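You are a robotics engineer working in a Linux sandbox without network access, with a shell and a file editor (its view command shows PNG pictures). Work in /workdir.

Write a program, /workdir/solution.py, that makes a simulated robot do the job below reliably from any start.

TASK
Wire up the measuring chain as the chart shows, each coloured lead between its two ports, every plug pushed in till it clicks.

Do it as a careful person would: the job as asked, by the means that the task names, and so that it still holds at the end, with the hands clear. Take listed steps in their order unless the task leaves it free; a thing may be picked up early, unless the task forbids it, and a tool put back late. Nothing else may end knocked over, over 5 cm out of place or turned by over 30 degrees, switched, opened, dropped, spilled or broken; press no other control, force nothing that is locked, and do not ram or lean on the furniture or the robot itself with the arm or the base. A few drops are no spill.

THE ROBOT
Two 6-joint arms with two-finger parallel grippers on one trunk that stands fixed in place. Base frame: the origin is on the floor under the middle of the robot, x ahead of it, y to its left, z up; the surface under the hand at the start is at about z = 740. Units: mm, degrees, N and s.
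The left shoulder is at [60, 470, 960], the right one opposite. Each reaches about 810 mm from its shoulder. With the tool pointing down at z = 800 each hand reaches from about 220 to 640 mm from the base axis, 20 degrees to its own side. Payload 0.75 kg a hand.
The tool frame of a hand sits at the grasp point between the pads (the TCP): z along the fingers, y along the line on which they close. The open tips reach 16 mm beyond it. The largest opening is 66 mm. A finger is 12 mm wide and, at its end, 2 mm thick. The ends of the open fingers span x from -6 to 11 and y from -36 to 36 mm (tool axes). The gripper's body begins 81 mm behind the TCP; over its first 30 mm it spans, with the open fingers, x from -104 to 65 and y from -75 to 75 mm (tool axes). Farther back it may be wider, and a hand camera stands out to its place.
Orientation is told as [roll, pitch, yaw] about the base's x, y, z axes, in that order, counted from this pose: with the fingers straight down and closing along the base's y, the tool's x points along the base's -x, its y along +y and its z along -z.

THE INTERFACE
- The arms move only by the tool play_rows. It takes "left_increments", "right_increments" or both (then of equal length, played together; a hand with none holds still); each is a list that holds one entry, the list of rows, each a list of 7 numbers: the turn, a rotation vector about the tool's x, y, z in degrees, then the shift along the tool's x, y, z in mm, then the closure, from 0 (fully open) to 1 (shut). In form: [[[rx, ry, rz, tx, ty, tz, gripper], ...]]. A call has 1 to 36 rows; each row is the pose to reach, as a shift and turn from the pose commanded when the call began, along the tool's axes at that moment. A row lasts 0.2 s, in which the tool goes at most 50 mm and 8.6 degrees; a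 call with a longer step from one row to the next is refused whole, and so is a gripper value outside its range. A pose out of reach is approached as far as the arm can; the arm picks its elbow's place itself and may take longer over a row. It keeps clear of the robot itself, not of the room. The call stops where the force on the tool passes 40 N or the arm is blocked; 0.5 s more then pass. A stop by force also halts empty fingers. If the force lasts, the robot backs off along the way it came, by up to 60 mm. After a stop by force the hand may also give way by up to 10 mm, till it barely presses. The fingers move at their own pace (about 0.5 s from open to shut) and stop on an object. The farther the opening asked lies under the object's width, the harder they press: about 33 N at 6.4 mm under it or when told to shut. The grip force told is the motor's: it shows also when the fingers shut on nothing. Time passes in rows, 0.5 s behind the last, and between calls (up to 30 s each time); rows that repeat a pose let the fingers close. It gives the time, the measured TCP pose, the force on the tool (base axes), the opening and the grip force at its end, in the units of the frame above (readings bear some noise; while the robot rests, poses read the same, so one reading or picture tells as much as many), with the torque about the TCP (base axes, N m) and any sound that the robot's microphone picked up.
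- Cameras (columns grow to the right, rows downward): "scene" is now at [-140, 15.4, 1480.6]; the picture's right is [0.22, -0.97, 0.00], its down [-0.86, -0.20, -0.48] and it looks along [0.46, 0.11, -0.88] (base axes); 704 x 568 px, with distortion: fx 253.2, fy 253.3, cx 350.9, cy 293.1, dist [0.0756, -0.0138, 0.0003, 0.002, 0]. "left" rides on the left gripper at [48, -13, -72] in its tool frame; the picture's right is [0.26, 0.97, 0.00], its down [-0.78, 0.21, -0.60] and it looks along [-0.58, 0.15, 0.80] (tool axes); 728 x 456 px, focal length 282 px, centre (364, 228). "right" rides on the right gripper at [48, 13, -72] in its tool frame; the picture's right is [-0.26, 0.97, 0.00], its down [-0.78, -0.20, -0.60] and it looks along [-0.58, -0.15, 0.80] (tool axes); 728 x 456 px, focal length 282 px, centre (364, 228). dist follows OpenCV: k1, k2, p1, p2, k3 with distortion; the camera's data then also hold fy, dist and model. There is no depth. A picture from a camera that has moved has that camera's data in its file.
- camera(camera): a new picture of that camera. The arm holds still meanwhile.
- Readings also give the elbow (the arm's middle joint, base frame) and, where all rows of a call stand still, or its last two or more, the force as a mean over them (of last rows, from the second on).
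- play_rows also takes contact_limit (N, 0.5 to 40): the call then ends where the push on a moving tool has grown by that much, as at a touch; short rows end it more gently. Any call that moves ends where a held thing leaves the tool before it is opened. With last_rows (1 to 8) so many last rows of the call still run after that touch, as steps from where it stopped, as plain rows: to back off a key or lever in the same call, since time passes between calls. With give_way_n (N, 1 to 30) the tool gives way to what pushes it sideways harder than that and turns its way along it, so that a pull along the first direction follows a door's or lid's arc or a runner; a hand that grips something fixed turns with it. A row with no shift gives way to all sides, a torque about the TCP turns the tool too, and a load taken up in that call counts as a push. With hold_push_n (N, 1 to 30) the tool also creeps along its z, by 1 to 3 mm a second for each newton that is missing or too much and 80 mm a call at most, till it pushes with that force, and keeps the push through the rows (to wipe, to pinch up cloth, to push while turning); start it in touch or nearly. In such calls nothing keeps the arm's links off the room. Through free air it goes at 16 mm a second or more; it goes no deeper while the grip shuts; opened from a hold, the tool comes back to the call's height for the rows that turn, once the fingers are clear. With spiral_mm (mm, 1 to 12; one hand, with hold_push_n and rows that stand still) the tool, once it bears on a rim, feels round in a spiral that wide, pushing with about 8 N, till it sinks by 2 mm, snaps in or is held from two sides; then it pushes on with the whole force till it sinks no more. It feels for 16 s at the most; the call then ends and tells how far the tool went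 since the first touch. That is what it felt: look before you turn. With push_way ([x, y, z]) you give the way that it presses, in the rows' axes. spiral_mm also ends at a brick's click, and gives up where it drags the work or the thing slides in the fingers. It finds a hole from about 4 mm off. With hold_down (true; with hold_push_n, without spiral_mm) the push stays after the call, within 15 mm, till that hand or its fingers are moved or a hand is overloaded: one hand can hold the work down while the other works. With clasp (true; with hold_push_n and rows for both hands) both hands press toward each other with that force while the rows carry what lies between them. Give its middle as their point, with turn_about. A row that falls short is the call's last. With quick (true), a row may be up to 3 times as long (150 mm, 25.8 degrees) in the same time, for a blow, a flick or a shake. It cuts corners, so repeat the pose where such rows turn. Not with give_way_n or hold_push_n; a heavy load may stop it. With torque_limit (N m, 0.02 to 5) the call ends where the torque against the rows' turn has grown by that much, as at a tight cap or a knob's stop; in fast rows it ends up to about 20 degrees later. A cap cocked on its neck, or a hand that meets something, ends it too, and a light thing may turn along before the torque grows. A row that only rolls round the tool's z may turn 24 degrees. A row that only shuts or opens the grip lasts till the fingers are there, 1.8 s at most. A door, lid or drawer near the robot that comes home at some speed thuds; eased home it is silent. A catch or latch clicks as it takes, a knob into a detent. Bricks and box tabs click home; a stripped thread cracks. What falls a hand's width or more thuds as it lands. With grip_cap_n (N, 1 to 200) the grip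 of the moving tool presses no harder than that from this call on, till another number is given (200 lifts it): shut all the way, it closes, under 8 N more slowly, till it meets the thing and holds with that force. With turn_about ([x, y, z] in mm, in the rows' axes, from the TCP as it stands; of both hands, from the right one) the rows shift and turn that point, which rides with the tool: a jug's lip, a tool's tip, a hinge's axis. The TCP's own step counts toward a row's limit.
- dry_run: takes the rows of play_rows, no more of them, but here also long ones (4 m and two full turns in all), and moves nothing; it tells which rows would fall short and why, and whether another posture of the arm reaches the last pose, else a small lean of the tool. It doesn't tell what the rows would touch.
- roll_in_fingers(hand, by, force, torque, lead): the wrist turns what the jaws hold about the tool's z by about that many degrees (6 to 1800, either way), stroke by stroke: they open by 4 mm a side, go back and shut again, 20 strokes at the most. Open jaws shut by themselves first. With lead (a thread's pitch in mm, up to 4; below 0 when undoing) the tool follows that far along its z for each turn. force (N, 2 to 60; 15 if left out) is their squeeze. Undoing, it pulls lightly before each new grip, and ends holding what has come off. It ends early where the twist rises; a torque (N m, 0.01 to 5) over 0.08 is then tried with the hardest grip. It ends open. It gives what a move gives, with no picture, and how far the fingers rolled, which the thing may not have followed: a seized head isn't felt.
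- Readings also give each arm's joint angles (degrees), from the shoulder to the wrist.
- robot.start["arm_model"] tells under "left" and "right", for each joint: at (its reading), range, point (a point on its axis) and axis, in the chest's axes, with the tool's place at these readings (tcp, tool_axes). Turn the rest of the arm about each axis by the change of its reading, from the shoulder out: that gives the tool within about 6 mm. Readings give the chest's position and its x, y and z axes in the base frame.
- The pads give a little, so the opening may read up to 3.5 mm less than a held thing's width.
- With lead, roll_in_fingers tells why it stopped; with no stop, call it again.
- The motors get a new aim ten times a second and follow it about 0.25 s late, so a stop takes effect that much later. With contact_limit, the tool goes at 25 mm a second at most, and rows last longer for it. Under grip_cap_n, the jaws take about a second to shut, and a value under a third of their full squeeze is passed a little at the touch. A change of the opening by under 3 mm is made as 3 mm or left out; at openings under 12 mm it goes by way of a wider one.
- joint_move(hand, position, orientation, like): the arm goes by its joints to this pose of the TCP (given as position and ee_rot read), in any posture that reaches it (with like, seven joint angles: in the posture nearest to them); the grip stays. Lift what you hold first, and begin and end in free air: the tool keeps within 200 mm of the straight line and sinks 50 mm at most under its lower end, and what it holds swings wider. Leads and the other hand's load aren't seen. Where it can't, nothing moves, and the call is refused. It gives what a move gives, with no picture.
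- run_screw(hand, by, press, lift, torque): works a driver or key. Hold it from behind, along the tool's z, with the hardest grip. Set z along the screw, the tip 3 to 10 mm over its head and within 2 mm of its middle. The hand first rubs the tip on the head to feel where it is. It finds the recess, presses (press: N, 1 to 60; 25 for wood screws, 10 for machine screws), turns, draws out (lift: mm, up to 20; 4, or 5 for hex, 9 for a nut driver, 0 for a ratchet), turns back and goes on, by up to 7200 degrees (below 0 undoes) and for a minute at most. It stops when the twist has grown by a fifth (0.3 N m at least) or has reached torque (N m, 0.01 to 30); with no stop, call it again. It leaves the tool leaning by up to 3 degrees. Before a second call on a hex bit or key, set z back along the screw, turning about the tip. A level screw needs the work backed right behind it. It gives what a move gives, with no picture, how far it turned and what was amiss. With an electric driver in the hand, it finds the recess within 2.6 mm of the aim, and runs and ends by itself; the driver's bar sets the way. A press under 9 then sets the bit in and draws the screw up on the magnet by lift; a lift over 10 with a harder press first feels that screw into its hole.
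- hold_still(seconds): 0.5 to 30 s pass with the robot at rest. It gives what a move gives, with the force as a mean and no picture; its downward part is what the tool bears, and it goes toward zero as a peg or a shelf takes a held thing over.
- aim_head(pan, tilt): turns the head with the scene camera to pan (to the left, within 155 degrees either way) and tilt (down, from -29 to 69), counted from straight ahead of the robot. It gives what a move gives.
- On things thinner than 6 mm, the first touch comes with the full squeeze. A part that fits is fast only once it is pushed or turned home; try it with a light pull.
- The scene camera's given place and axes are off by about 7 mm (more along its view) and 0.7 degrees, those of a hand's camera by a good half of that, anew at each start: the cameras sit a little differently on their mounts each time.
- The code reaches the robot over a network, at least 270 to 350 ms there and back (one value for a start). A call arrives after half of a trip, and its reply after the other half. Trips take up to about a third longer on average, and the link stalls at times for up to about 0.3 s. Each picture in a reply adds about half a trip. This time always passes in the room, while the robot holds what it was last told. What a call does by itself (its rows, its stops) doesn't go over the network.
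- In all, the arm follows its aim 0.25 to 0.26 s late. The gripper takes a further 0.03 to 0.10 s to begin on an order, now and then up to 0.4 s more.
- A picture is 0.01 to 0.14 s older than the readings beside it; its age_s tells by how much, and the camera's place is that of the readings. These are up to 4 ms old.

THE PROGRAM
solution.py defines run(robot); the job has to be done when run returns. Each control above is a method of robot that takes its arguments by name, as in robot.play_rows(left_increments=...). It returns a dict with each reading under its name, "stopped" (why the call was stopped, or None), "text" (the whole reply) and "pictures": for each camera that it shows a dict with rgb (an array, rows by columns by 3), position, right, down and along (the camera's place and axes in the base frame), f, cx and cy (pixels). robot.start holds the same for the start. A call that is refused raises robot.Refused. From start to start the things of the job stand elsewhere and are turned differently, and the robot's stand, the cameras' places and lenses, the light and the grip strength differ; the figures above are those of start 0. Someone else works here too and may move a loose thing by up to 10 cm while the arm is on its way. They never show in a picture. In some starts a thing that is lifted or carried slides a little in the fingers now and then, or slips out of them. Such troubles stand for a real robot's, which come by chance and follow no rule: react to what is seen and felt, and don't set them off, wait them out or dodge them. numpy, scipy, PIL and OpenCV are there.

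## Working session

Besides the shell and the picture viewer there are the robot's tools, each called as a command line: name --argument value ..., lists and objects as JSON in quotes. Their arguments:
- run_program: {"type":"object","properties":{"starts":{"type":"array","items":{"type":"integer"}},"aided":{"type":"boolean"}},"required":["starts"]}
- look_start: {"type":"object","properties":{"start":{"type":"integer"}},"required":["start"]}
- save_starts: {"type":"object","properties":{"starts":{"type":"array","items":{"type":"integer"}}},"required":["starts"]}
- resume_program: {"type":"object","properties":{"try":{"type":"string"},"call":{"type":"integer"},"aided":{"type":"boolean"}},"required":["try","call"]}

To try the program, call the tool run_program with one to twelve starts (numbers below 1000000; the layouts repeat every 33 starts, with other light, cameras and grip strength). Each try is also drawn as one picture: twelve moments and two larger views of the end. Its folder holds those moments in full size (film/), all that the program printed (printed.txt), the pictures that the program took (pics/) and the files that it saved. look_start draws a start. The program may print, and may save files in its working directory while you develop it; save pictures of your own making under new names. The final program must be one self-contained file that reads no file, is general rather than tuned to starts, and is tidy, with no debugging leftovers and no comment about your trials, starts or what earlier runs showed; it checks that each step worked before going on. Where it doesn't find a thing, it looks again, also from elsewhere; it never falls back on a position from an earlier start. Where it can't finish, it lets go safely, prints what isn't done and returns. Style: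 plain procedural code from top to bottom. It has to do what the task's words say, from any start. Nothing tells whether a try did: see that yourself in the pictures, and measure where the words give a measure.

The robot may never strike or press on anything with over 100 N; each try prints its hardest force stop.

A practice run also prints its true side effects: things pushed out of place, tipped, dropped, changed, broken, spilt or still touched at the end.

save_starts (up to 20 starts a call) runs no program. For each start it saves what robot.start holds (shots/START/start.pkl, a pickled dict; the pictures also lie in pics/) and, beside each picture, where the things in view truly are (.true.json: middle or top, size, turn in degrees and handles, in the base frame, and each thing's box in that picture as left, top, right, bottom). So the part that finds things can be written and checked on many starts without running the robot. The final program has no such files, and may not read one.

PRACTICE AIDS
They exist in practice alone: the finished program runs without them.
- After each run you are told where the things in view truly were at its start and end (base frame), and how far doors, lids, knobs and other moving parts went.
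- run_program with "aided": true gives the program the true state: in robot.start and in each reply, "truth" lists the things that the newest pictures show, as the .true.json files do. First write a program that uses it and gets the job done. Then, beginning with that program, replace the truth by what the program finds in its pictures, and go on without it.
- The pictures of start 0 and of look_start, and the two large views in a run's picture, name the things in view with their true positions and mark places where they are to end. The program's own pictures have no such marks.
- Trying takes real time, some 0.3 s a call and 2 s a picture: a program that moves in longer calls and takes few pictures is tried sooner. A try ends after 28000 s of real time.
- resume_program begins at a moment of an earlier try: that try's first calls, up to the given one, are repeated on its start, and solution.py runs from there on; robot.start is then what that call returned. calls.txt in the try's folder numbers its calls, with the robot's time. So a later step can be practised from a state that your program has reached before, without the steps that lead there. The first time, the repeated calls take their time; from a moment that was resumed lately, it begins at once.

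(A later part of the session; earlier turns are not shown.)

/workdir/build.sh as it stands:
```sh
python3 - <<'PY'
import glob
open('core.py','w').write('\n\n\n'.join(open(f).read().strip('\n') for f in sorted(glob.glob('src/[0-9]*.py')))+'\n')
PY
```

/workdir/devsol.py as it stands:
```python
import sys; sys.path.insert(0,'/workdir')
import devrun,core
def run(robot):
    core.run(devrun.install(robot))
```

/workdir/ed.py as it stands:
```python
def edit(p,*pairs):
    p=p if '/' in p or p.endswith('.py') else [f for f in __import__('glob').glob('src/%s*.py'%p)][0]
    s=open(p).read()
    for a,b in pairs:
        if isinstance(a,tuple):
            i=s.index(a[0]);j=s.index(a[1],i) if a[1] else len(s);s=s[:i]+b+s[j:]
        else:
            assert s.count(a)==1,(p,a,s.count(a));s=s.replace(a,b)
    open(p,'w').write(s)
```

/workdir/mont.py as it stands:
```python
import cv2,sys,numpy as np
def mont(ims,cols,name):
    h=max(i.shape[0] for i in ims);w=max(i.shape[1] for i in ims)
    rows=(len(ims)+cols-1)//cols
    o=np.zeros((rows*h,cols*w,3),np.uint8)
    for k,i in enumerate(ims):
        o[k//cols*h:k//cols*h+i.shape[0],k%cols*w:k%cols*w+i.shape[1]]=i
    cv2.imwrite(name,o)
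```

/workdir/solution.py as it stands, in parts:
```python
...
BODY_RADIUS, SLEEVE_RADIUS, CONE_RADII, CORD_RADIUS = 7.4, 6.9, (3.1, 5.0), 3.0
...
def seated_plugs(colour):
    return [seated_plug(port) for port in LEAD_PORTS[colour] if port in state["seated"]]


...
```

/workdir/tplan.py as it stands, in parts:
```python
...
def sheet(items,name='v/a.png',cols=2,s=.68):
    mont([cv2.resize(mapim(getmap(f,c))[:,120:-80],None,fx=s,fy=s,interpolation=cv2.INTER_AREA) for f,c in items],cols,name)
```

run_program --starts '[3307,3308,3330,3316,3318,3314,3309,4627,4628,4650,4624,4625]' --aided true

```text
start 3307: the program ran to its end; ended at 1296 s after 559 calls; force stops 0; side effects: none; picture: runs/042_start3307/film.png
truly, at the start (base frame, mm): red coaxial lead middle [272.0, 221.0, 743.0]; red coaxial plug middle [238.0, 343.0, 747.0], turned 35.0 degrees; red coaxial plug middle [282.0, 347.0, 747.0], turned 73.0 degrees; yellow coaxial lead middle [337.0, -300.0, 743.0]; yellow coaxial plug middle [292.0, -195.0, 747.0], turned 35.0 degrees; yellow coaxial plug middle [335.0, -186.0, 747.0], turned 176.0 degrees; green coaxial lead middle [413.0, 113.0, 743.0]; green coaxial plug middle [407.0, 271.0, 747.0], turned 154.0 degrees; green coaxial plug middle [451.0, 266.0, 747.0], turned 49.0 degrees; blue coaxial lead middle [387.0, -136.0, 743.0]; blue coaxial plug middle [355.0, -26.0, 747.0], turned 67.0 degrees; blue coaxial plug middle [399.0, -23.0, 748.0], turned 127.0 degrees; white coaxial lead middle [438.0, -253.0, 744.0]; white coaxial plug middle [383.0, -138.0, 748.0], turned -85.0 degrees; white coaxial plug middle [429.0, -127.0, 747.0], turned -179.0 degrees; wiring chart middle [745.0, -74.0, 898.0], turned -94.0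 degrees
truly, at the end (base frame, mm): red coaxial lead middle [366.0, 180.0, 762.0]; red coaxial plug middle [480.0, 289.0, 782.0], turned 88.0 degrees; red coaxial plug middle [480.0, 71.0, 782.0], turned -11.0 degrees; yellow coaxial lead middle [378.0, 110.0, 764.0]; yellow coaxial plug middle [480.0, 210.0, 782.0], turned 87.0 degrees; yellow coaxial plug middle [480.0, 9.0, 782.0], turned -88.0 degrees; green coaxial lead middle [351.0, -31.0, 758.0]; green coaxial plug middle [480.0, 148.0, 782.0], turned -86.0 degrees; green coaxial plug middle [480.0, -209.0, 782.0], turned 90.0 degrees; blue coaxial lead middle [407.0, -174.0, 778.0]; blue coaxial plug middle [479.0, -69.0, 782.0], turned 88.0 degrees; blue coaxial plug middle [480.0, -271.0, 782.0], turned -90.0 degrees; white coaxial lead middle [366.0, -241.0, 762.0]; white coaxial plug middle [480.0, -131.0, 782.0], turned -87.0 degrees; white coaxial plug middle [480.0, -349.0, 782.0], turned -90.0 degrees
All ten plugs have clicked home.

start 3308: the program ran to its end; ended at 1040 s after 445 calls; force stops 0; side effects: none; picture: runs/042_start3308/film.png
truly, at the start (base frame, mm): red coaxial lead middle [317.0, 23.0, 743.0]; red coaxial plug middle [300.0, 148.0, 747.0], turned 22.0 degrees; red coaxial plug middle [344.0, 147.0, 747.0], turned 81.0 degrees; yellow coaxial lead middle [344.0, -484.0, 743.0]; yellow coaxial plug middle [313.0, -374.0, 747.0], turned 36.0 degrees; yellow coaxial plug middle [357.0, -370.0, 747.0], turned 165.0 degrees; green coaxial lead middle [398.0, 94.0, 743.0]; green coaxial plug middle [380.0, 251.0, 747.0], turned 119.0 degrees; green coaxial plug middle [424.0, 249.0, 747.0], turned 29.0 degrees; blue coaxial lead middle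 [271.0, -149.0, 744.0]; blue coaxial plug middle [322.0, -46.0, 748.0], turned 161.0 degrees; blue coaxial plug middle [357.0, -73.0, 747.0], turned 121.0 degrees; white coaxial lead middle [434.0, -297.0, 743.0]; white coaxial plug middle [404.0, -174.0, 747.0], turned 164.0 degrees; white coaxial plug middle [448.0, -171.0, 747.0], turned 32.0 degrees; wiring chart middle [751.0, -128.0, 898.0], turned -91.0 degrees
truly, at the end (base frame, mm): red coaxial lead middle [366.0, 78.0, 763.0]; red coaxial plug middle [480.0, 189.0, 782.0], turned 93.0 degrees; red coaxial plug middle [480.0, -29.0, 782.0], turned -93.0 degrees; yellow coaxial lead middle [378.0, 8.0, 762.0]; yellow coaxial plug middle [479.0, 110.0, 782.0], turned 83.0 degrees; yellow coaxial plug middle [480.0, -91.0, 782.0], turned 88.0 degrees; green coaxial lead middle [350.0, -130.0, 758.0]; green coaxial plug middle [479.0, 48.0, 782.0], turned -91.0 degrees; green coaxial plug middle [479.0, -308.0, 782.0], turned -88.0 degrees; blue coaxial lead middle [377.0, -271.0, 764.0]; blue coaxial plug middle [479.0, -170.0, 782.0], turned -88.0 degrees; blue coaxial plug middle [479.0, -371.0, 782.0], turned 65.0 degrees; white coaxial lead middle [365.0, -340.0, 761.0]; white coaxial plug middle [479.0, -232.0, 782.0], turned -85.0 degrees; white coaxial plug middle [479.0, -448.0, 782.0], turned -89.0 degrees
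All ten plugs have clicked home.

start 3330: the program ran to its end; ended at 1194 s after 532 calls; force stops 0; side effects: none; picture: runs/042_start3330/film.png
truly, at the start (base frame, mm): red coaxial lead middle [300.0, 304.0, 745.0]; red coaxial plug middle [335.0, 426.0, 747.0], turned -24.0 degrees; red coaxial plug middle [372.0, 402.0, 747.0], turned 143.0 degrees; yellow coaxial lead middle [283.0, -384.0, 743.0]; yellow coaxial plug middle [248.0, -275.0, 747.0], turned 38.0 degrees; yellow coaxial plug middle [291.0, -269.0, 747.0], turned 168.0 degrees; green coaxial lead middle [333.0, 163.0, 743.0]; green coaxial plug middle [335.0, 321.0, 747.0], turned 162.0 degrees; green coaxial plug middle [378.0, 315.0, 747.0], turned 22.0 degrees; blue coaxial lead middle [243.0, -118.0, 743.0]; blue coaxial plug middle [269.0, -6.0, 747.0], turned 98.0 degrees; blue coaxial plug middle [309.0, -24.0, 747.0], turned 126.0 degrees; white coaxial lead middle [377.0, -245.0, 743.0]; white coaxial plug middle [359.0, -120.0, 747.0], turned 158.0 degrees; white coaxial plug middle [403.0, -121.0, 747.0], turned 27.0 degrees; wiring chart middle [677.0, -63.0, 898.0], turned -86.0 degrees
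truly, at the end (base frame, mm): red coaxial lead middle [317.0, 175.0, 762.0]; red coaxial plug middle [429.0, 290.0, 782.0], turned 86.0 degrees; red coaxial plug middle [430.0, 71.0, 782.0], turned 78.0 degrees; yellow coaxial lead middle [328.0, 112.0, 762.0]; yellow coaxial plug middle [430.0, 211.0, 782.0], turned -50.0 degrees; yellow coaxial plug middle [429.0, 10.0, 781.0], turned 84.0 degrees; green coaxial lead middle [304.0, -34.0, 762.0]; green coaxial plug middle [430.0, 149.0, 782.0], turned 88.0 degrees; green coaxial plug middle [430.0, -209.0, 782.0], turned -90.0 degrees; blue coaxial lead middle [328.0, -170.0, 766.0]; blue coaxial plug middle [430.0, -69.0, 782.0], turned -92.0 degrees; blue coaxial plug middle [430.0, -271.0, 782.0], turned -78.0 degrees; white coaxial lead middle [316.0, -240.0, 762.0]; white coaxial plug middle [430.0, -131.0, 782.0], turned -87.0 degrees; white coaxial plug middle [430.0, -349.0, 782.0], turned -88.0 degrees
All ten plugs have clicked home.

start 3316: the program ran to its end; ended at 973 s after 418 calls; force stops 0; side effects: none; picture: runs/042_start3316/film.png
truly, at the start (base frame, mm): red coaxial lead middle [358.0, 149.0, 745.0]; red coaxial plug middle [280.0, 251.0, 747.0], turned 29.0 degrees; red coaxial plug middle [318.0, 267.0, 747.0], turned 29.0 degrees; yellow coaxial lead middle [256.0, -305.0, 743.0]; yellow coaxial plug middle [292.0, -197.0, 747.0], turned -6.0 degrees; yellow coaxial plug middle [331.0, -219.0, 747.0], turned 124.0 degrees; green coaxial lead middle [433.0, 211.0, 743.0]; green coaxial plug middle [423.0, 370.0, 747.0], turned 174.0 degrees; green coaxial plug middle [466.0, 365.0, 747.0], turned 106.0 degrees; blue coaxial lead middle [387.0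, -163.0, 743.0]; blue coaxial plug middle [353.0, -54.0, 747.0], turned 132.0 degrees; blue coaxial plug middle [397.0, -49.0, 747.0], turned 159.0 degrees; white coaxial lead middle [449.0, -261.0, 744.0]; white coaxial plug middle [398.0, -147.0, 747.0], turned 76.0 degrees; white coaxial plug middle [440.0, -134.0, 747.0], turned 28.0 degrees
truly, at the end (base frame, mm): red coaxial lead middle [366.0, 179.0, 765.0]; red coaxial plug middle [480.0, 289.0, 782.0], turned 96.0 degrees; red coaxial plug middle [480.0, 71.0, 782.0], turned -95.0 degrees; yellow coaxial lead middle [379.0, 107.0, 762.0]; yellow coaxial plug middle [480.0, 211.0, 782.0], turned 88.0 degrees; yellow coaxial plug middle [480.0, 9.0, 782.0], turned -72.0 degrees; green coaxial lead middle [405.0, -64.0, 772.0]; green coaxial plug middle [480.0, 149.0, 782.0], turned -88.0 degrees; green coaxial plug middle [480.0, -209.0, 782.0], turned -83.0 degrees; blue coaxial lead middle [380.0, -171.0, 763.0]; blue coaxial plug middle [480.0, -69.0, 782.0], turned -89.0 degrees; blue coaxial plug middle [479.0, -270.0, 783.0], turned 99.0 degrees; white coaxial lead middle [366.0, -237.0, 761.0]; white coaxial plug middle [479.0, -132.0, 782.0], turned -78.0 degrees; white coaxial plug middle [480.0, -349.0, 782.0], turned -87.0 degrees
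All ten plugs have clicked home.

start 3318: the program ran to its end; ended at 1105 s after 471 calls; force stops 0; side effects: none; picture: runs/042_start3318/film.png
truly, at the start (base frame, mm): red coaxial lead middle [397.0, 192.0, 749.0]; red coaxial plug middle [301.0, 273.0, 747.0], turned -143.0 degrees; red coaxial plug middle [335.0, 300.0, 748.0], turned -136.0 degrees; yellow coaxial lead middle [255.0, -379.0, 743.0]; yellow coaxial plug middle [260.0, -265.0, 747.0], turned 8.0 degrees; yellow coaxial plug middle [303.0, -275.0, 747.0], turned 151.0 degrees; green coaxial lead middle [372.0, 104.0, 743.0]; green coaxial plug middle [391.0, 261.0, 747.0], turned 157.0 degrees; green coaxial plug middle [433.0, 250.0, 747.0], turned 7.0 degrees; blue coaxial lead middle [307.0, -156.0, 743.0]; blue coaxial plug middle [320.0, -42.0, 747.0], turned 64.0 degrees; blue coaxial plug middle [362.0, -55.0, 747.0], turned 141.0 degrees; white coaxial lead middle [423.0, -339.0, 743.0]; white coaxial plug middle [409.0, -213.0, 747.0], turned 157.0 degrees; white coaxial plug middle [453.0, -216.0, 747.0], turned 25.0 degrees; wiring chart middle [743.0, -112.0, 898.0], turned -81.0 degrees
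truly, at the end (base frame, mm): red coaxial lead middle [376.0, 138.0, 773.0]; red coaxial plug middle [480.0, 239.0, 782.0], turned -91.0 degrees; red coaxial plug middle [480.0, 21.0, 782.0], turned -94.0 degrees; yellow coaxial lead middle [378.0, 59.0, 762.0]; yellow coaxial plug middle [479.0, 160.0, 782.0], turned -85.0 degrees; yellow coaxial plug middle [479.0, -40.0, 781.0], turned -88.0 degrees; green coaxial lead middle [351.0, -82.0, 760.0]; green coaxial plug middle [480.0, 98.0, 782.0], turned -87.0 degrees; green coaxial plug middle [480.0, -259.0, 782.0], turned -90.0 degrees; blue coaxial lead middle [378.0, -219.0, 765.0]; blue coaxial plug middle [480.0, -120.0, 782.0], turned -91.0 degrees; blue coaxial plug middle [479.0, -320.0, 782.0], turned -91.0 degrees; white coaxial lead middle [366.0, -291.0, 762.0]; white coaxial plug middle [480.0, -181.0, 782.0], turned -88.0 degrees; white coaxial plug middle [479.0, -399.0, 782.0], turned -89.0 degrees
All ten plugs have clicked home.

start 3314: the program ran to its end; ended at 970 s after 425 calls; force stops 0; side effects: none; picture: runs/042_start3314/film.png
truly, at the start (base frame, mm): red coaxial lead middle [257.0, 73.0, 743.0]; red coaxial plug middle [309.0, 192.0, 747.0], turned -23.0 degrees; red coaxial plug middle [338.0, 165.0, 747.0], turned -4.0 degrees; yellow coaxial lead middle [290.0, -350.0, 744.0]; yellow coaxial plug middle [288.0, -238.0, 748.0], turned -156.0 degrees; yellow coaxial plug middle [306.0, -239.0, 748.0], turned -120.0 degrees; green coaxial lead middle [364.0, 81.0, 743.0]; green coaxial plug middle [415.0, 228.0, 747.0], turned 98.0 degrees; green coaxial plug middle [455.0, 212.0, 747.0], turned 42.0 degrees; blue coaxial lead middle [313.0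, -202.0, 743.0]; blue coaxial plug middle [307.0, -88.0, 747.0], turned 103.0 degrees; blue coaxial plug middle [351.0, -95.0, 747.0], turned 157.0 degrees; white coaxial lead middle [415.0, -355.0, 743.0]; white coaxial plug middle [404.0, -229.0, 747.0], turned 155.0 degrees; white coaxial plug middle [448.0, -232.0, 747.0], turned 23.0 degrees; wiring chart middle [734.0, -34.0, 898.0], turned -88.0 degrees
truly, at the end (base frame, mm): red coaxial lead middle [366.0, 131.0, 761.0]; red coaxial plug middle [479.0, 240.0, 781.0], turned 70.0 degrees; red coaxial plug middle [479.0, 21.0, 781.0], turned -71.0 degrees; yellow coaxial lead middle [378.0, 61.0, 763.0]; yellow coaxial plug middle [480.0, 160.0, 782.0], turned 91.0 degrees; yellow coaxial plug middle [480.0, -41.0, 782.0], turned 87.0 degrees; green coaxial lead middle [351.0, -80.0, 759.0]; green coaxial plug middle [480.0, 99.0, 782.0], turned -93.0 degrees; green coaxial plug middle [479.0, -259.0, 782.0], turned -90.0 degrees; blue coaxial lead middle [378.0, -219.0, 765.0]; blue coaxial plug middle [480.0, -119.0, 782.0], turned -88.0 degrees; blue coaxial plug middle [479.0, -320.0, 782.0], turned -90.0 degrees; white coaxial lead middle [365.0, -290.0, 762.0]; white coaxial plug middle [480.0, -182.0, 782.0], turned -88.0 degrees; white coaxial plug middle [479.0, -398.0, 782.0], turned -90.0 degrees
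All ten plugs have clicked home.

start 3309: the program ran to its end; ended at 1100 s after 481 calls; force stops 0; side effects: none; picture: runs/042_start3309/film.png
truly, at the start (base frame, mm): red coaxial lead middle [293.0, 128.0, 743.0]; red coaxial plug middle [330.0, 249.0, 747.0], turned -24.0 degrees; red coaxial plug middle [369.0, 229.0, 747.0], turned -24.0 degrees; yellow coaxial lead middle [309.0, -343.0, 743.0]; yellow coaxial plug middle [308.0, -229.0, 747.0], turned 20.0 degrees; yellow coaxial plug middle [351.0, -237.0, 747.0], turned 150.0 degrees; green coaxial lead middle [441.0, 137.0, 743.0]; green coaxial plug middle [431.0, 295.0, 747.0], turned 162.0 degrees; green coaxial plug middle [474.0, 292.0, 747.0], turned 25.0 degrees; blue coaxial lead middle [491.0, -141.0, 743.0]; blue coaxial plug middle [432.0, -43.0, 747.0], turned 72.0 degrees; blue coaxial plug middle [473.0, -28.0, 747.0], turned 176.0 degrees; white coaxial lead middle [430.0, -286.0, 743.0]; white coaxial plug middle [442.0, -160.0, 747.0], turned 135.0 degrees; white coaxial plug middle [485.0, -172.0, 748.0], turned -151.0 degrees
truly, at the end (base frame, mm): red coaxial lead middle [416.0, 180.0, 763.0]; red coaxial plug middle [530.0, 289.0, 782.0], turned 95.0 degrees; red coaxial plug middle [530.0, 71.0, 782.0], turned -90.0 degrees; yellow coaxial lead middle [428.0, 108.0, 763.0]; yellow coaxial plug middle [529.0, 210.0, 782.0], turned -92.0 degrees; yellow coaxial plug middle [530.0, 9.0, 782.0], turned -84.0 degrees; green coaxial lead middle [401.0, -30.0, 758.0]; green coaxial plug middle [530.0, 148.0, 782.0], turned 83.0 degrees; green coaxial plug middle [529.0, -210.0, 781.0], turned -76.0 degrees; blue coaxial lead middle [480.0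, -190.0, 770.0]; blue coaxial plug middle [529.0, -70.0, 782.0], turned 90.0 degrees; blue coaxial plug middle [529.0, -271.0, 783.0], turned 101.0 degrees; white coaxial lead middle [416.0, -241.0, 761.0]; white coaxial plug middle [529.0, -132.0, 782.0], turned -80.0 degrees; white coaxial plug middle [530.0, -349.0, 782.0], turned -84.0 degrees
All ten plugs have clicked home.

start 4627: the program ran to its end; ended at 1226 s after 530 calls; force stops 0; side effects: none; picture: runs/042_start4627/film.png
truly, at the start (base frame, mm): red coaxial lead middle [271.0, 221.0, 743.0]; red coaxial plug middle [238.0, 343.0, 747.0], turned 35.0 degrees; red coaxial plug middle [281.0, 347.0, 747.0], turned 73.0 degrees; yellow coaxial lead middle [337.0, -300.0, 743.0]; yellow coaxial plug middle [292.0, -195.0, 747.0], turned 35.0 degrees; yellow coaxial plug middle [335.0, -186.0, 747.0], turned 176.0 degrees; green coaxial lead middle [413.0, 113.0, 743.0]; green coaxial plug middle [407.0, 271.0, 747.0], turned 154.0 degrees; green coaxial plug middle [451.0, 267.0, 747.0], turned 49.0 degrees; blue coaxial lead middle [387.0, -136.0, 743.0]; blue coaxial plug middle [355.0, -26.0, 747.0], turned 67.0 degrees; blue coaxial plug middle [399.0, -22.0, 748.0], turned 127.0 degrees; white coaxial lead middle [438.0, -253.0, 744.0]; white coaxial plug middle [383.0, -137.0, 748.0], turned -85.0 degrees; white coaxial plug middle [429.0, -127.0, 747.0], turned -179.0 degrees
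truly, at the end (base frame, mm): red coaxial lead middle [366.0, 181.0, 762.0]; red coaxial plug middle [479.0, 290.0, 782.0], turned 83.0 degrees; red coaxial plug middle [480.0, 71.0, 782.0], turned -84.0 degrees; yellow coaxial lead middle [378.0, 108.0, 764.0]; yellow coaxial plug middle [479.0, 210.0, 782.0], turned 79.0 degrees; yellow coaxial plug middle [480.0, 9.0, 782.0], turned -88.0 degrees; green coaxial lead middle [351.0, -30.0, 758.0]; green coaxial plug middle [480.0, 149.0, 782.0], turned -91.0 degrees; green coaxial plug middle [479.0, -208.0, 782.0], turned 89.0 degrees; blue coaxial lead middle [379.0, -173.0, 764.0]; blue coaxial plug middle [480.0, -69.0, 782.0], turned -87.0 degrees; blue coaxial plug middle [480.0, -271.0, 782.0], turned -91.0 degrees; white coaxial lead middle [366.0, -241.0, 761.0]; white coaxial plug middle [480.0, -131.0, 782.0], turned -83.0 degrees; white coaxial plug middle [479.0, -348.0, 782.0], turned -89.0 degrees
All ten plugs have clicked home.

start 4628: the program ran to its end; ended at 1177 s after 501 calls; force stops 0; side effects: none; picture: runs/042_start4628/film.png
truly, at the start (base frame, mm): red coaxial lead middle [317.0, 23.0, 743.0]; red coaxial plug middle [300.0, 148.0, 747.0], turned 22.0 degrees; red coaxial plug middle [344.0, 147.0, 747.0], turned 81.0 degrees; yellow coaxial lead middle [344.0, -484.0, 743.0]; yellow coaxial plug middle [313.0, -374.0, 747.0], turned 36.0 degrees; yellow coaxial plug middle [357.0, -370.0, 747.0], turned 165.0 degrees; green coaxial lead middle [398.0, 94.0, 743.0]; green coaxial plug middle [380.0, 251.0, 747.0], turned 119.0 degrees; green coaxial plug middle [424.0, 249.0, 747.0], turned 29.0 degrees; blue coaxial lead middle [271.0,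 -149.0, 744.0]; blue coaxial plug middle [322.0, -46.0, 748.0], turned 161.0 degrees; blue coaxial plug middle [357.0, -73.0, 747.0], turned 121.0 degrees; white coaxial lead middle [434.0, -297.0, 743.0]; white coaxial plug middle [404.0, -174.0, 747.0], turned 164.0 degrees; white coaxial plug middle [448.0, -171.0, 747.0], turned 32.0 degrees
truly, at the end (base frame, mm): red coaxial lead middle [366.0, 77.0, 762.0]; red coaxial plug middle [480.0, 189.0, 782.0], turned 92.0 degrees; red coaxial plug middle [480.0, -29.0, 782.0], turned -88.0 degrees; yellow coaxial lead middle [378.0, 10.0, 762.0]; yellow coaxial plug middle [480.0, 110.0, 782.0], turned 70.0 degrees; yellow coaxial plug middle [479.0, -91.0, 782.0], turned 83.0 degrees; green coaxial lead middle [350.0, -129.0, 758.0]; green coaxial plug middle [480.0, 48.0, 782.0], turned 81.0 degrees; green coaxial plug middle [479.0, -308.0, 782.0], turned -72.0 degrees; blue coaxial lead middle [378.0, -270.0, 764.0]; blue coaxial plug middle [479.0, -170.0, 782.0], turned -85.0 degrees; blue coaxial plug middle [479.0, -371.0, 782.0], turned 82.0 degrees; white coaxial lead middle [365.0, -340.0, 761.0]; white coaxial plug middle [480.0, -232.0, 782.0], turned -84.0 degrees; white coaxial plug middle [479.0, -448.0, 782.0], turned -88.0 degrees
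All ten plugs have clicked home.

start 4650: the program ran to its end; ended at 1125 s after 489 calls; force stops 0; side effects: none; picture: runs/042_start4650/film.png
truly, at the start (base frame, mm): red coaxial lead middle [300.0, 304.0, 745.0]; red coaxial plug middle [335.0, 426.0, 747.0], turned -24.0 degrees; red coaxial plug middle [372.0, 402.0, 747.0], turned 143.0 degrees; yellow coaxial lead middle [283.0, -384.0, 743.0]; yellow coaxial plug middle [248.0, -275.0, 747.0], turned 38.0 degrees; yellow coaxial plug middle [291.0, -269.0, 747.0], turned 168.0 degrees; green coaxial lead middle [333.0, 163.0, 743.0]; green coaxial plug middle [335.0, 321.0, 747.0], turned 162.0 degrees; green coaxial plug middle [378.0, 315.0, 747.0], turned 22.0 degrees; blue coaxial lead middle [243.0, -118.0, 743.0]; blue coaxial plug middle [269.0, -6.0, 747.0], turned 98.0 degrees; blue coaxial plug middle [309.0, -24.0, 747.0], turned 126.0 degrees; white coaxial lead middle [377.0, -245.0, 743.0]; white coaxial plug middle [359.0, -120.0, 747.0], turned 158.0 degrees; white coaxial plug middle [403.0, -121.0, 747.0], turned 27.0 degrees; wiring chart middle [677.0, -63.0, 898.0], turned -86.0 degrees
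truly, at the end (base frame, mm): red coaxial lead middle [316.0, 175.0, 763.0]; red coaxial plug middle [429.0, 289.0, 783.0], turned 96.0 degrees; red coaxial plug middle [429.0, 72.0, 781.0], turned 64.0 degrees; yellow coaxial lead middle [332.0, 90.0, 762.0]; yellow coaxial plug middle [429.0, 210.0, 782.0], turned 83.0 degrees; yellow coaxial plug middle [429.0, 9.0, 781.0], turned 84.0 degrees; green coaxial lead middle [303.0, -28.0, 762.0]; green coaxial plug middle [430.0, 149.0, 782.0], turned -78.0 degrees; green coaxial plug middle [430.0, -209.0, 782.0], turned -90.0 degrees; blue coaxial lead middle [328.0, -169.0, 765.0]; blue coaxial plug middle [430.0, -69.0, 782.0], turned -90.0 degrees; blue coaxial plug middle [429.0, -270.0, 782.0], turned -96.0 degrees; white coaxial lead middle [316.0, -240.0, 762.0]; white coaxial plug middle [430.0, -131.0, 782.0], turned -89.0 degrees; white coaxial plug middle [430.0, -349.0, 782.0], turned -89.0 degrees
All ten plugs have clicked home.

start 4624: the program ran to its end; ended at 1595 s after 663 calls; force stops 1, the hardest at 40 N; side effects: none; picture: runs/042_start4624/film.png
truly, at the start (base frame, mm): red coaxial lead middle [352.0, 169.0, 743.0]; red coaxial plug middle [356.0, 295.0, 747.0], turned 18.0 degrees; red coaxial plug middle [399.0, 286.0, 747.0], turned 56.0 degrees; yellow coaxial lead middle [366.0, -314.0, 743.0]; yellow coaxial plug middle [349.0, -200.0, 747.0], turned 25.0 degrees; yellow coaxial plug middle [387.0, -203.0, 747.0], turned 162.0 degrees; green coaxial lead middle [486.0, 102.0, 743.0]; green coaxial plug middle [462.0, 255.0, 747.0], turned 179.0 degrees; green coaxial plug middle [505.0, 261.0, 747.0], turned 29.0 degrees; blue coaxial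 lead middle [337.0, -88.0, 743.0]; blue coaxial plug middle [329.0, 26.0, 747.0], turned 94.0 degrees; blue coaxial plug middle [373.0, 20.0, 747.0], turned 148.0 degrees; white coaxial lead middle [441.0, -226.0, 743.0]; white coaxial plug middle [442.0, -99.0, 747.0], turned 153.0 degrees; white coaxial plug middle [485.0, -107.0, 747.0], turned 24.0 degrees
truly, at the end (base frame, mm): red coaxial lead middle [416.0, 233.0, 762.0]; red coaxial plug middle [530.0, 340.0, 782.0], turned 87.0 degrees; red coaxial plug middle [530.0, 121.0, 782.0], turned -52.0 degrees; yellow coaxial lead middle [438.0, 157.0, 766.0]; yellow coaxial plug middle [530.0, 261.0, 782.0], turned 89.0 degrees; yellow coaxial plug middle [530.0, 59.0, 782.0], turned 90.0 degrees; green coaxial lead middle [440.0, 36.0, 766.0]; green coaxial plug middle [530.0, 198.0, 782.0], turned 95.0 degrees; green coaxial plug middle [530.0, -159.0, 782.0], turned -91.0 degrees; blue coaxial lead middle [429.0, -119.0, 761.0]; blue coaxial plug middle [530.0, -19.0, 782.0], turned 81.0 degrees; blue coaxial plug middle [530.0, -221.0, 782.0], turned 89.0 degrees; white coaxial lead middle [454.0, -193.0, 769.0]; white coaxial plug middle [530.0, -81.0, 782.0], turned 91.0 degrees; white coaxial plug middle [530.0, -299.0, 782.0], turned -38.0 degrees
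All ten plugs have clicked home.

start 4625: the program ran to its end; ended at 1117 s after 490 calls; force stops 0; side effects: none; picture: runs/042_start4625/film.png
truly, at the start (base frame, mm): red coaxial lead middle [377.0, 275.0, 743.0]; red coaxial plug middle [393.0, 400.0, 747.0], turned 7.0 degrees; red coaxial plug middle [435.0, 388.0, 747.0], turned 106.0 degrees; yellow coaxial lead middle [268.0, -352.0, 743.0]; yellow coaxial plug middle [285.0, -239.0, 747.0], turned 5.0 degrees; yellow coaxial plug middle [327.0, -254.0, 747.0], turned 144.0 degrees; green coaxial lead middle [359.0, 87.0, 744.0]; green coaxial plug middle [389.0, 246.0, 747.0], turned 148.0 degrees; green coaxial plug middle [428.0, 224.0, 747.0], turned -12.0 degrees; blue coaxial lead middle [302.0, -136.0, 743.0]; blue coaxial plug middle [261.0, -29.0, 747.0], turned 114.0 degrees; blue coaxial plug middle [304.0, -22.0, 747.0], turned 142.0 degrees; white coaxial lead middle [439.0, -303.0, 743.0]; white coaxial plug middle [411.0, -179.0, 747.0], turned 163.0 degrees; white coaxial plug middle [455.0, -177.0, 747.0], turned 31.0 degrees
truly, at the end (base frame, mm): red coaxial lead middle [366.0, 130.0, 763.0]; red coaxial plug middle [480.0, 239.0, 782.0], turned 84.0 degrees; red coaxial plug middle [480.0, 21.0, 782.0], turned 88.0 degrees; yellow coaxial lead middle [378.0, 60.0, 762.0]; yellow coaxial plug middle [480.0, 160.0, 782.0], turned 89.0 degrees; yellow coaxial plug middle [479.0, -40.0, 782.0], turned -83.0 degrees; green coaxial lead middle [352.0, -86.0, 759.0]; green coaxial plug middle [479.0, 99.0, 782.0], turned -77.0 degrees; green coaxial plug middle [479.0, -260.0, 782.0], turned -93.0 degrees; blue coaxial lead middle [378.0, -220.0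, 765.0]; blue coaxial plug middle [479.0, -120.0, 783.0], turned -96.0 degrees; blue coaxial plug middle [479.0, -321.0, 782.0], turned -90.0 degrees; white coaxial lead middle [366.0, -291.0, 762.0]; white coaxial plug middle [480.0, -181.0, 782.0], turned -87.0 degrees; white coaxial plug middle [479.0, -399.0, 782.0], turned -89.0 degrees
All ten plugs have clicked home.
```

```bash
cd /workdir && cp core.py solution.py; python3 tr.py $(ls -d runs/042* | sed 's#runs/##') | grep -E "==| g[38] |FAIL|draw|None"
```

```text
== 042_start3307
@341 g8 L P(-44,291,84) t-25 l15 r-8 $4.9 >(-140,0,-60) #draw[338] sh
@363 g8 R P(-138,-2,299) l14 $0.8 p6 ok
@395 g3 L C(-128,165,429) l20 $4.7 36.9>(-80,175,60) w4.2 sh
@417 g3 L P(-82,175,60) l26 $0.6 p3 ok
== 042_start3308
@274 g8 L P(-71,374,89) t-25 l30 $4.1 >(-200,-25,-79) #draw[338] sh
@297 g8 R P(-202,-24,284) l14 $0.9 p5 ok
@328 g3 L P(-206,287,93) l32 $0.3 w19.2! FAIL
@349 g3 L P(-206,283,97) l20 $4.5 p5 ok
== 042_start3309
@278 g8 L P(-70,317,83) l30 r-8 $4.0 >(-140,-50,-81) #draw[338] sh
@302 g8 R P(-138,-47,282) l20 $0.6 p5 ok
@334 g3 L C(-198,166,441) l0 $5.6 72.9>(-100,150,79) w3.2 sh
@355 g3 L P(-86,142,70) l20 $0.6 p5 ok
== 042_start3314
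@274 g8 L P(-41,288,63) l15 r-8 $4.2 >(-180,-25,-60) #draw[338] sh
@296 g8 R P(-180,-21,301) l32 $0.9 p5 ok
@329 g3 L P(-158,233,77) l32 $2.2 p4 ok
== 042_start3316
@271 g8 L C(-32,337,449) t-40 l40 $6.8 54.9>(-140,0,40) w3.0 sh
@293 g8 R P(-254,-22,224) l14 $0.8 p4 ok
@325 g3 L P(-149,212,101) l26 $0.6 p4 ok
== 042_start3318
@271 g8 L P(-63,325,73) t180 l-30 $3.9 >(-120,0,-81) #draw[338] sh
@293 g8 R P(-123,5,267) l26 $1.0 p5 ok
@324 g3 R C(-194,112,425) l20 $5.9 72.9>(-100,150,79) w4.1 sh
@346 g3 L P(-75,130,68) l14 $0.8 p5 ok
== 042_start3330
@279 g8 L P(-68,339,81) l15 r-8 $4.0 >(-140,0,-60) #draw[338] sh
@301 g8 R P(-136,-3,271) l20 $1.0 p4 ok
@332 g3 L P(-150,287,81) l32 $4.4 UNSEEN w19.6! FAIL
@349 g3 L C(-153,236,441) l20 $4.8 54.9>(-100,150,80) w3.7 sh
@371 g3 L P(-97,150,76) l32 $0.6 p6X caughtF NOFIT FAIL
@407 g3 L P(-45,169,5) l32 $0.6 p3 ok
== 042_start4624
@213 w10 R C(-70,-214,-90) l20 $4.7 36.9>(-120,-425,-100) w0.0! FAIL
@342 g3 L P(-82,227,97) l20 $0.9 #350FORCE FAIL
@364 g3 L C(-67,194,461) l20 $4.6 36.9>(-120,350,100) w3.8 sh
@386 g3 L P(-105,342,101) l20 $0.6 p4 ok
@418 g8 L P(-39,312,57) l30 r-8 $4.5 >(-200,-75,-80) sh
@442 g8 R P(-202,-33,261) l14 r7 $1.5 p5 ok
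== 042_start4625
@292 g8 L P(-70,300,60) l30 $3.3 >(-100,0,-80) #draw[338] sh
@315 g8 R P(-101,1,288) l26 $0.9 p3 ok
@343 g3 L C(-139,246,427) l20 $4.9 36.9>(-80,150,0) w3.5 sh
@365 g3 L P(-92,170,43) l32 $0.2 p4 ok
== 042_start4627
@267 b6 R C(-251,-182,150) l20 $5.3 36.9>(-80,-25,60) UNSEEN w17.0! FAIL
@357 g8 L P(-43,292,83) t-25 l15 r-8 $5.0 >(-140,0,-60) #draw[338] sh
@379 g8 R P(-137,-3,300) l14 $0.8 p5 ok
@410 g3 L P(-114,197,70) l26 $4.4 p4 ok
== 042_start4628
@274 g8 L P(-71,374,89) t-25 l30 $4.1 >(-200,-25,-79) #draw[338] sh
@297 g8 R P(-198,-25,289) l14 $0.9 p4 ok
@329 g3 L P(-206,289,92) l32 $1.7 #341left p1X caughtT  doubtful [2, 5, 6, 7, 8, 9, 10]
@379 g3 L P(-28,163,32) l32 r-7 $1.1 p4 ok
@411 r4 R P(-160,269,93) l38 $1.0 NOFIT FAIL
== 042_start4650
@274 g8 L P(-68,338,81) l15 r-8 $4.0 >(-140,0,-60) #draw[338] sh
@297 g8 R P(-114,-19,277) l26 $0.8 p4 ok
@326 g3 L P(-150,285,81) l32 $4.4 UNSEEN w19.7! FAIL
@343 g3 L C(-153,234,440) l20 $4.8 54.9>(-100,150,80) w3.8 sh
@365 g3 L P(-85,150,72) l32 $0.6 p3 ok
```

```bash
cd /workdir && python3 - <<'E'
from tplan import *
items=[('042_start3307',363),('042_start3308',297),('042_start3309',302),('042_start3314',296),('042_start3318',293),('042_start3330',301),('042_start4625',315),('042_start4650',297),('042_start3316',293),('042_start4624',442),('042_start4628',329),('042_start4628',379)]
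sheet(items,cols=3,s=.5)
E
python3 tr.py 042_start4628 | tail -8; grep -n -A22 "^@329" runs/042_start4628/trace.txt | cut -c1-220
```

```text
@297 g8 R P(-198,-25,289) l14 $0.9 p4 ok
@329 g3 L P(-206,289,92) l32 $1.7 #341left p1X caughtT  doubtful [2, 5, 6, 7, 8, 9, 10]
 w0.0!  pressed 3 [2, 5, 6, 7, 8, 9, 10] set()
@379 g3 L P(-28,163,32) l32 r-7 $1.1 p4 ok
@411 r4 R P(-160,269,93) l38 $1.0 NOFIT FAIL
@435 r4 R P(-126,108,-4) l32 $0.6 p3 ok
@467 r1 L P(-193,285,79) l32 $0.6 p3 ok

88:@329 t=787 map 0.8s r[-193  259   90]2.0 r[-160  271   94]2.0 g[-206  289   92]2.0
89-@ order {'red': 0.0}
90-GRIP 0.1s ('green', 3, 'left', 'r7', '[-206  289   92]', 'turn', 0, 'lean', 32, 'roll', 0, 0, 'op 20 cost 1.7', False)
91-  @332 again [-0.5 -1.1  1.7  3.   2.6]
92-  @334 run_in [ 0.3 -0.6  1.6] [-0.4  0.5 -0.   0.1  0.  -0.3]
93-  @336 take 12.5 32.3 [3.1 0.  6.3]
94-  @338 refit ('[0.5 0.  1. ]', '[0.  1.4]') rings ['[ 0.  -0.1  0.1]']
95-  @339 run_in [-1.3 -0.6  0.4] [ 0.4  0.4 -0.3  0.1 -0.1  0.2]
96-   # 341 play_rows ['stopped in row 7 (left hand): the held thing left the tool; the commanded pose is now the measured one']
97-  @342 push False 1 depths [24.7 17.7 -1.3]B [24.8 17.4 -1.1]
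98-  @344 caught True
99-  -> doubtful [2, 5, 6, 7, 8, 9, 10]
100-  @361 run_in [-0.5 -1.8  1.8] [-0.1  0.4  0.5 -0.1 -0.  -0.2]
101-  @363 take 0.0 25.2 None
102-  -> pressed 3 [2, 5, 6, 7, 8, 9, 10] set()
103-@379 t=896 map 0.9s r[-186  259   86]2.0 r[-161  270   92]2.0 g[-28 163  32]1.5
104-@ order {'red': 0.0}
105-GRIP 0.1s ('green', 3, 'left', 'r7', '[-28 163  32]', 'turn', 0, 'lean', 32, 'roll', -7, 0, 'op 22 cost 1.1', False)
106-  @382 again [ 6.2  2.9  0.2 -1.  22.3]
107-  @384 run_in [ 0.7  0.4 -0.2] [-0.1  0.2  0.7  0.  -0.1 -0.5]
108-  @386 take 13.7 32.9 [-2.4 -0.  -1.1]
109-  @388 refit ('[ 0.1  0.2 -2.9]', '[0.7 2.9]') rings ['[ 0.  -0.   0.4]']
110-  @391 run_in [-0.2  0.1 -0.2] [ 0.5  0.2  0.1 -0.5 -0.2  0.4]
```

View /workdir/v/a.png

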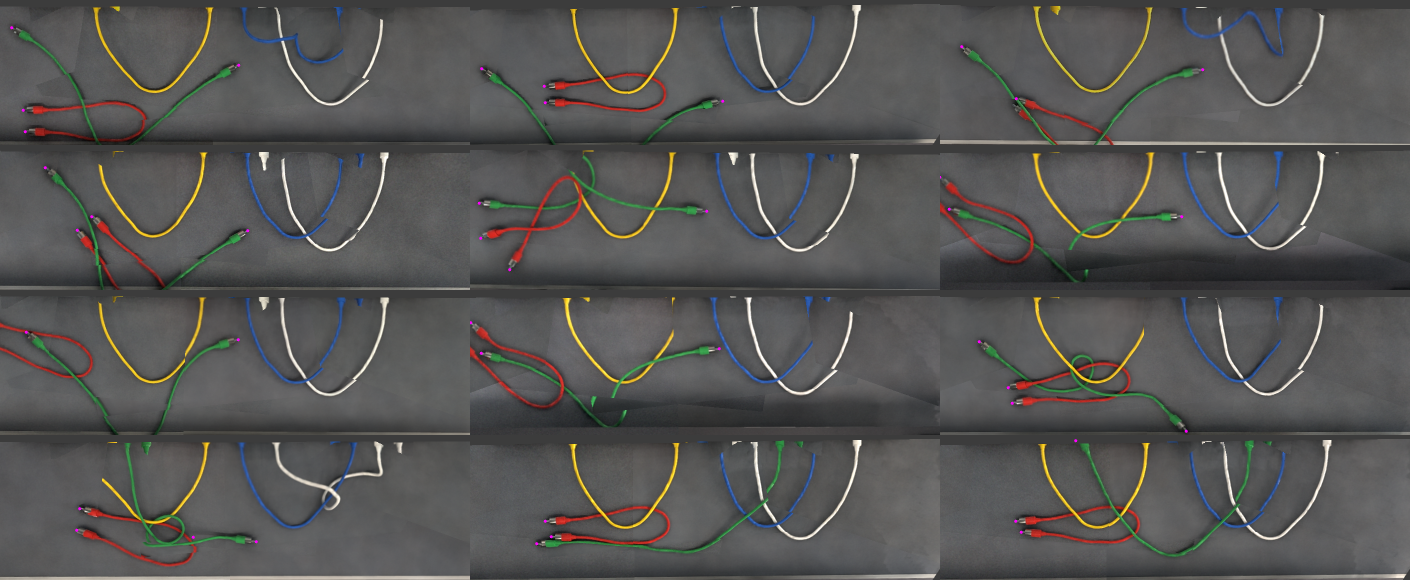

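```bash
cd /workdir && cp -r src src_042 && python3 - <<'E'
from ed import edit
edit('50',('''    loose = grip["radius"] == BODY_RADIUS and not seated_plugs(grip["colour"])
''','''    loose = grip.get("trail", 0) < 100 and not seated_plugs(grip["colour"])
'''),('How high to lift a loose lead by its plug before','How high to lift a loose lead by its end before'))
E
sh build.sh; cp devsol.py solution.py
```

```text
(no output)
```

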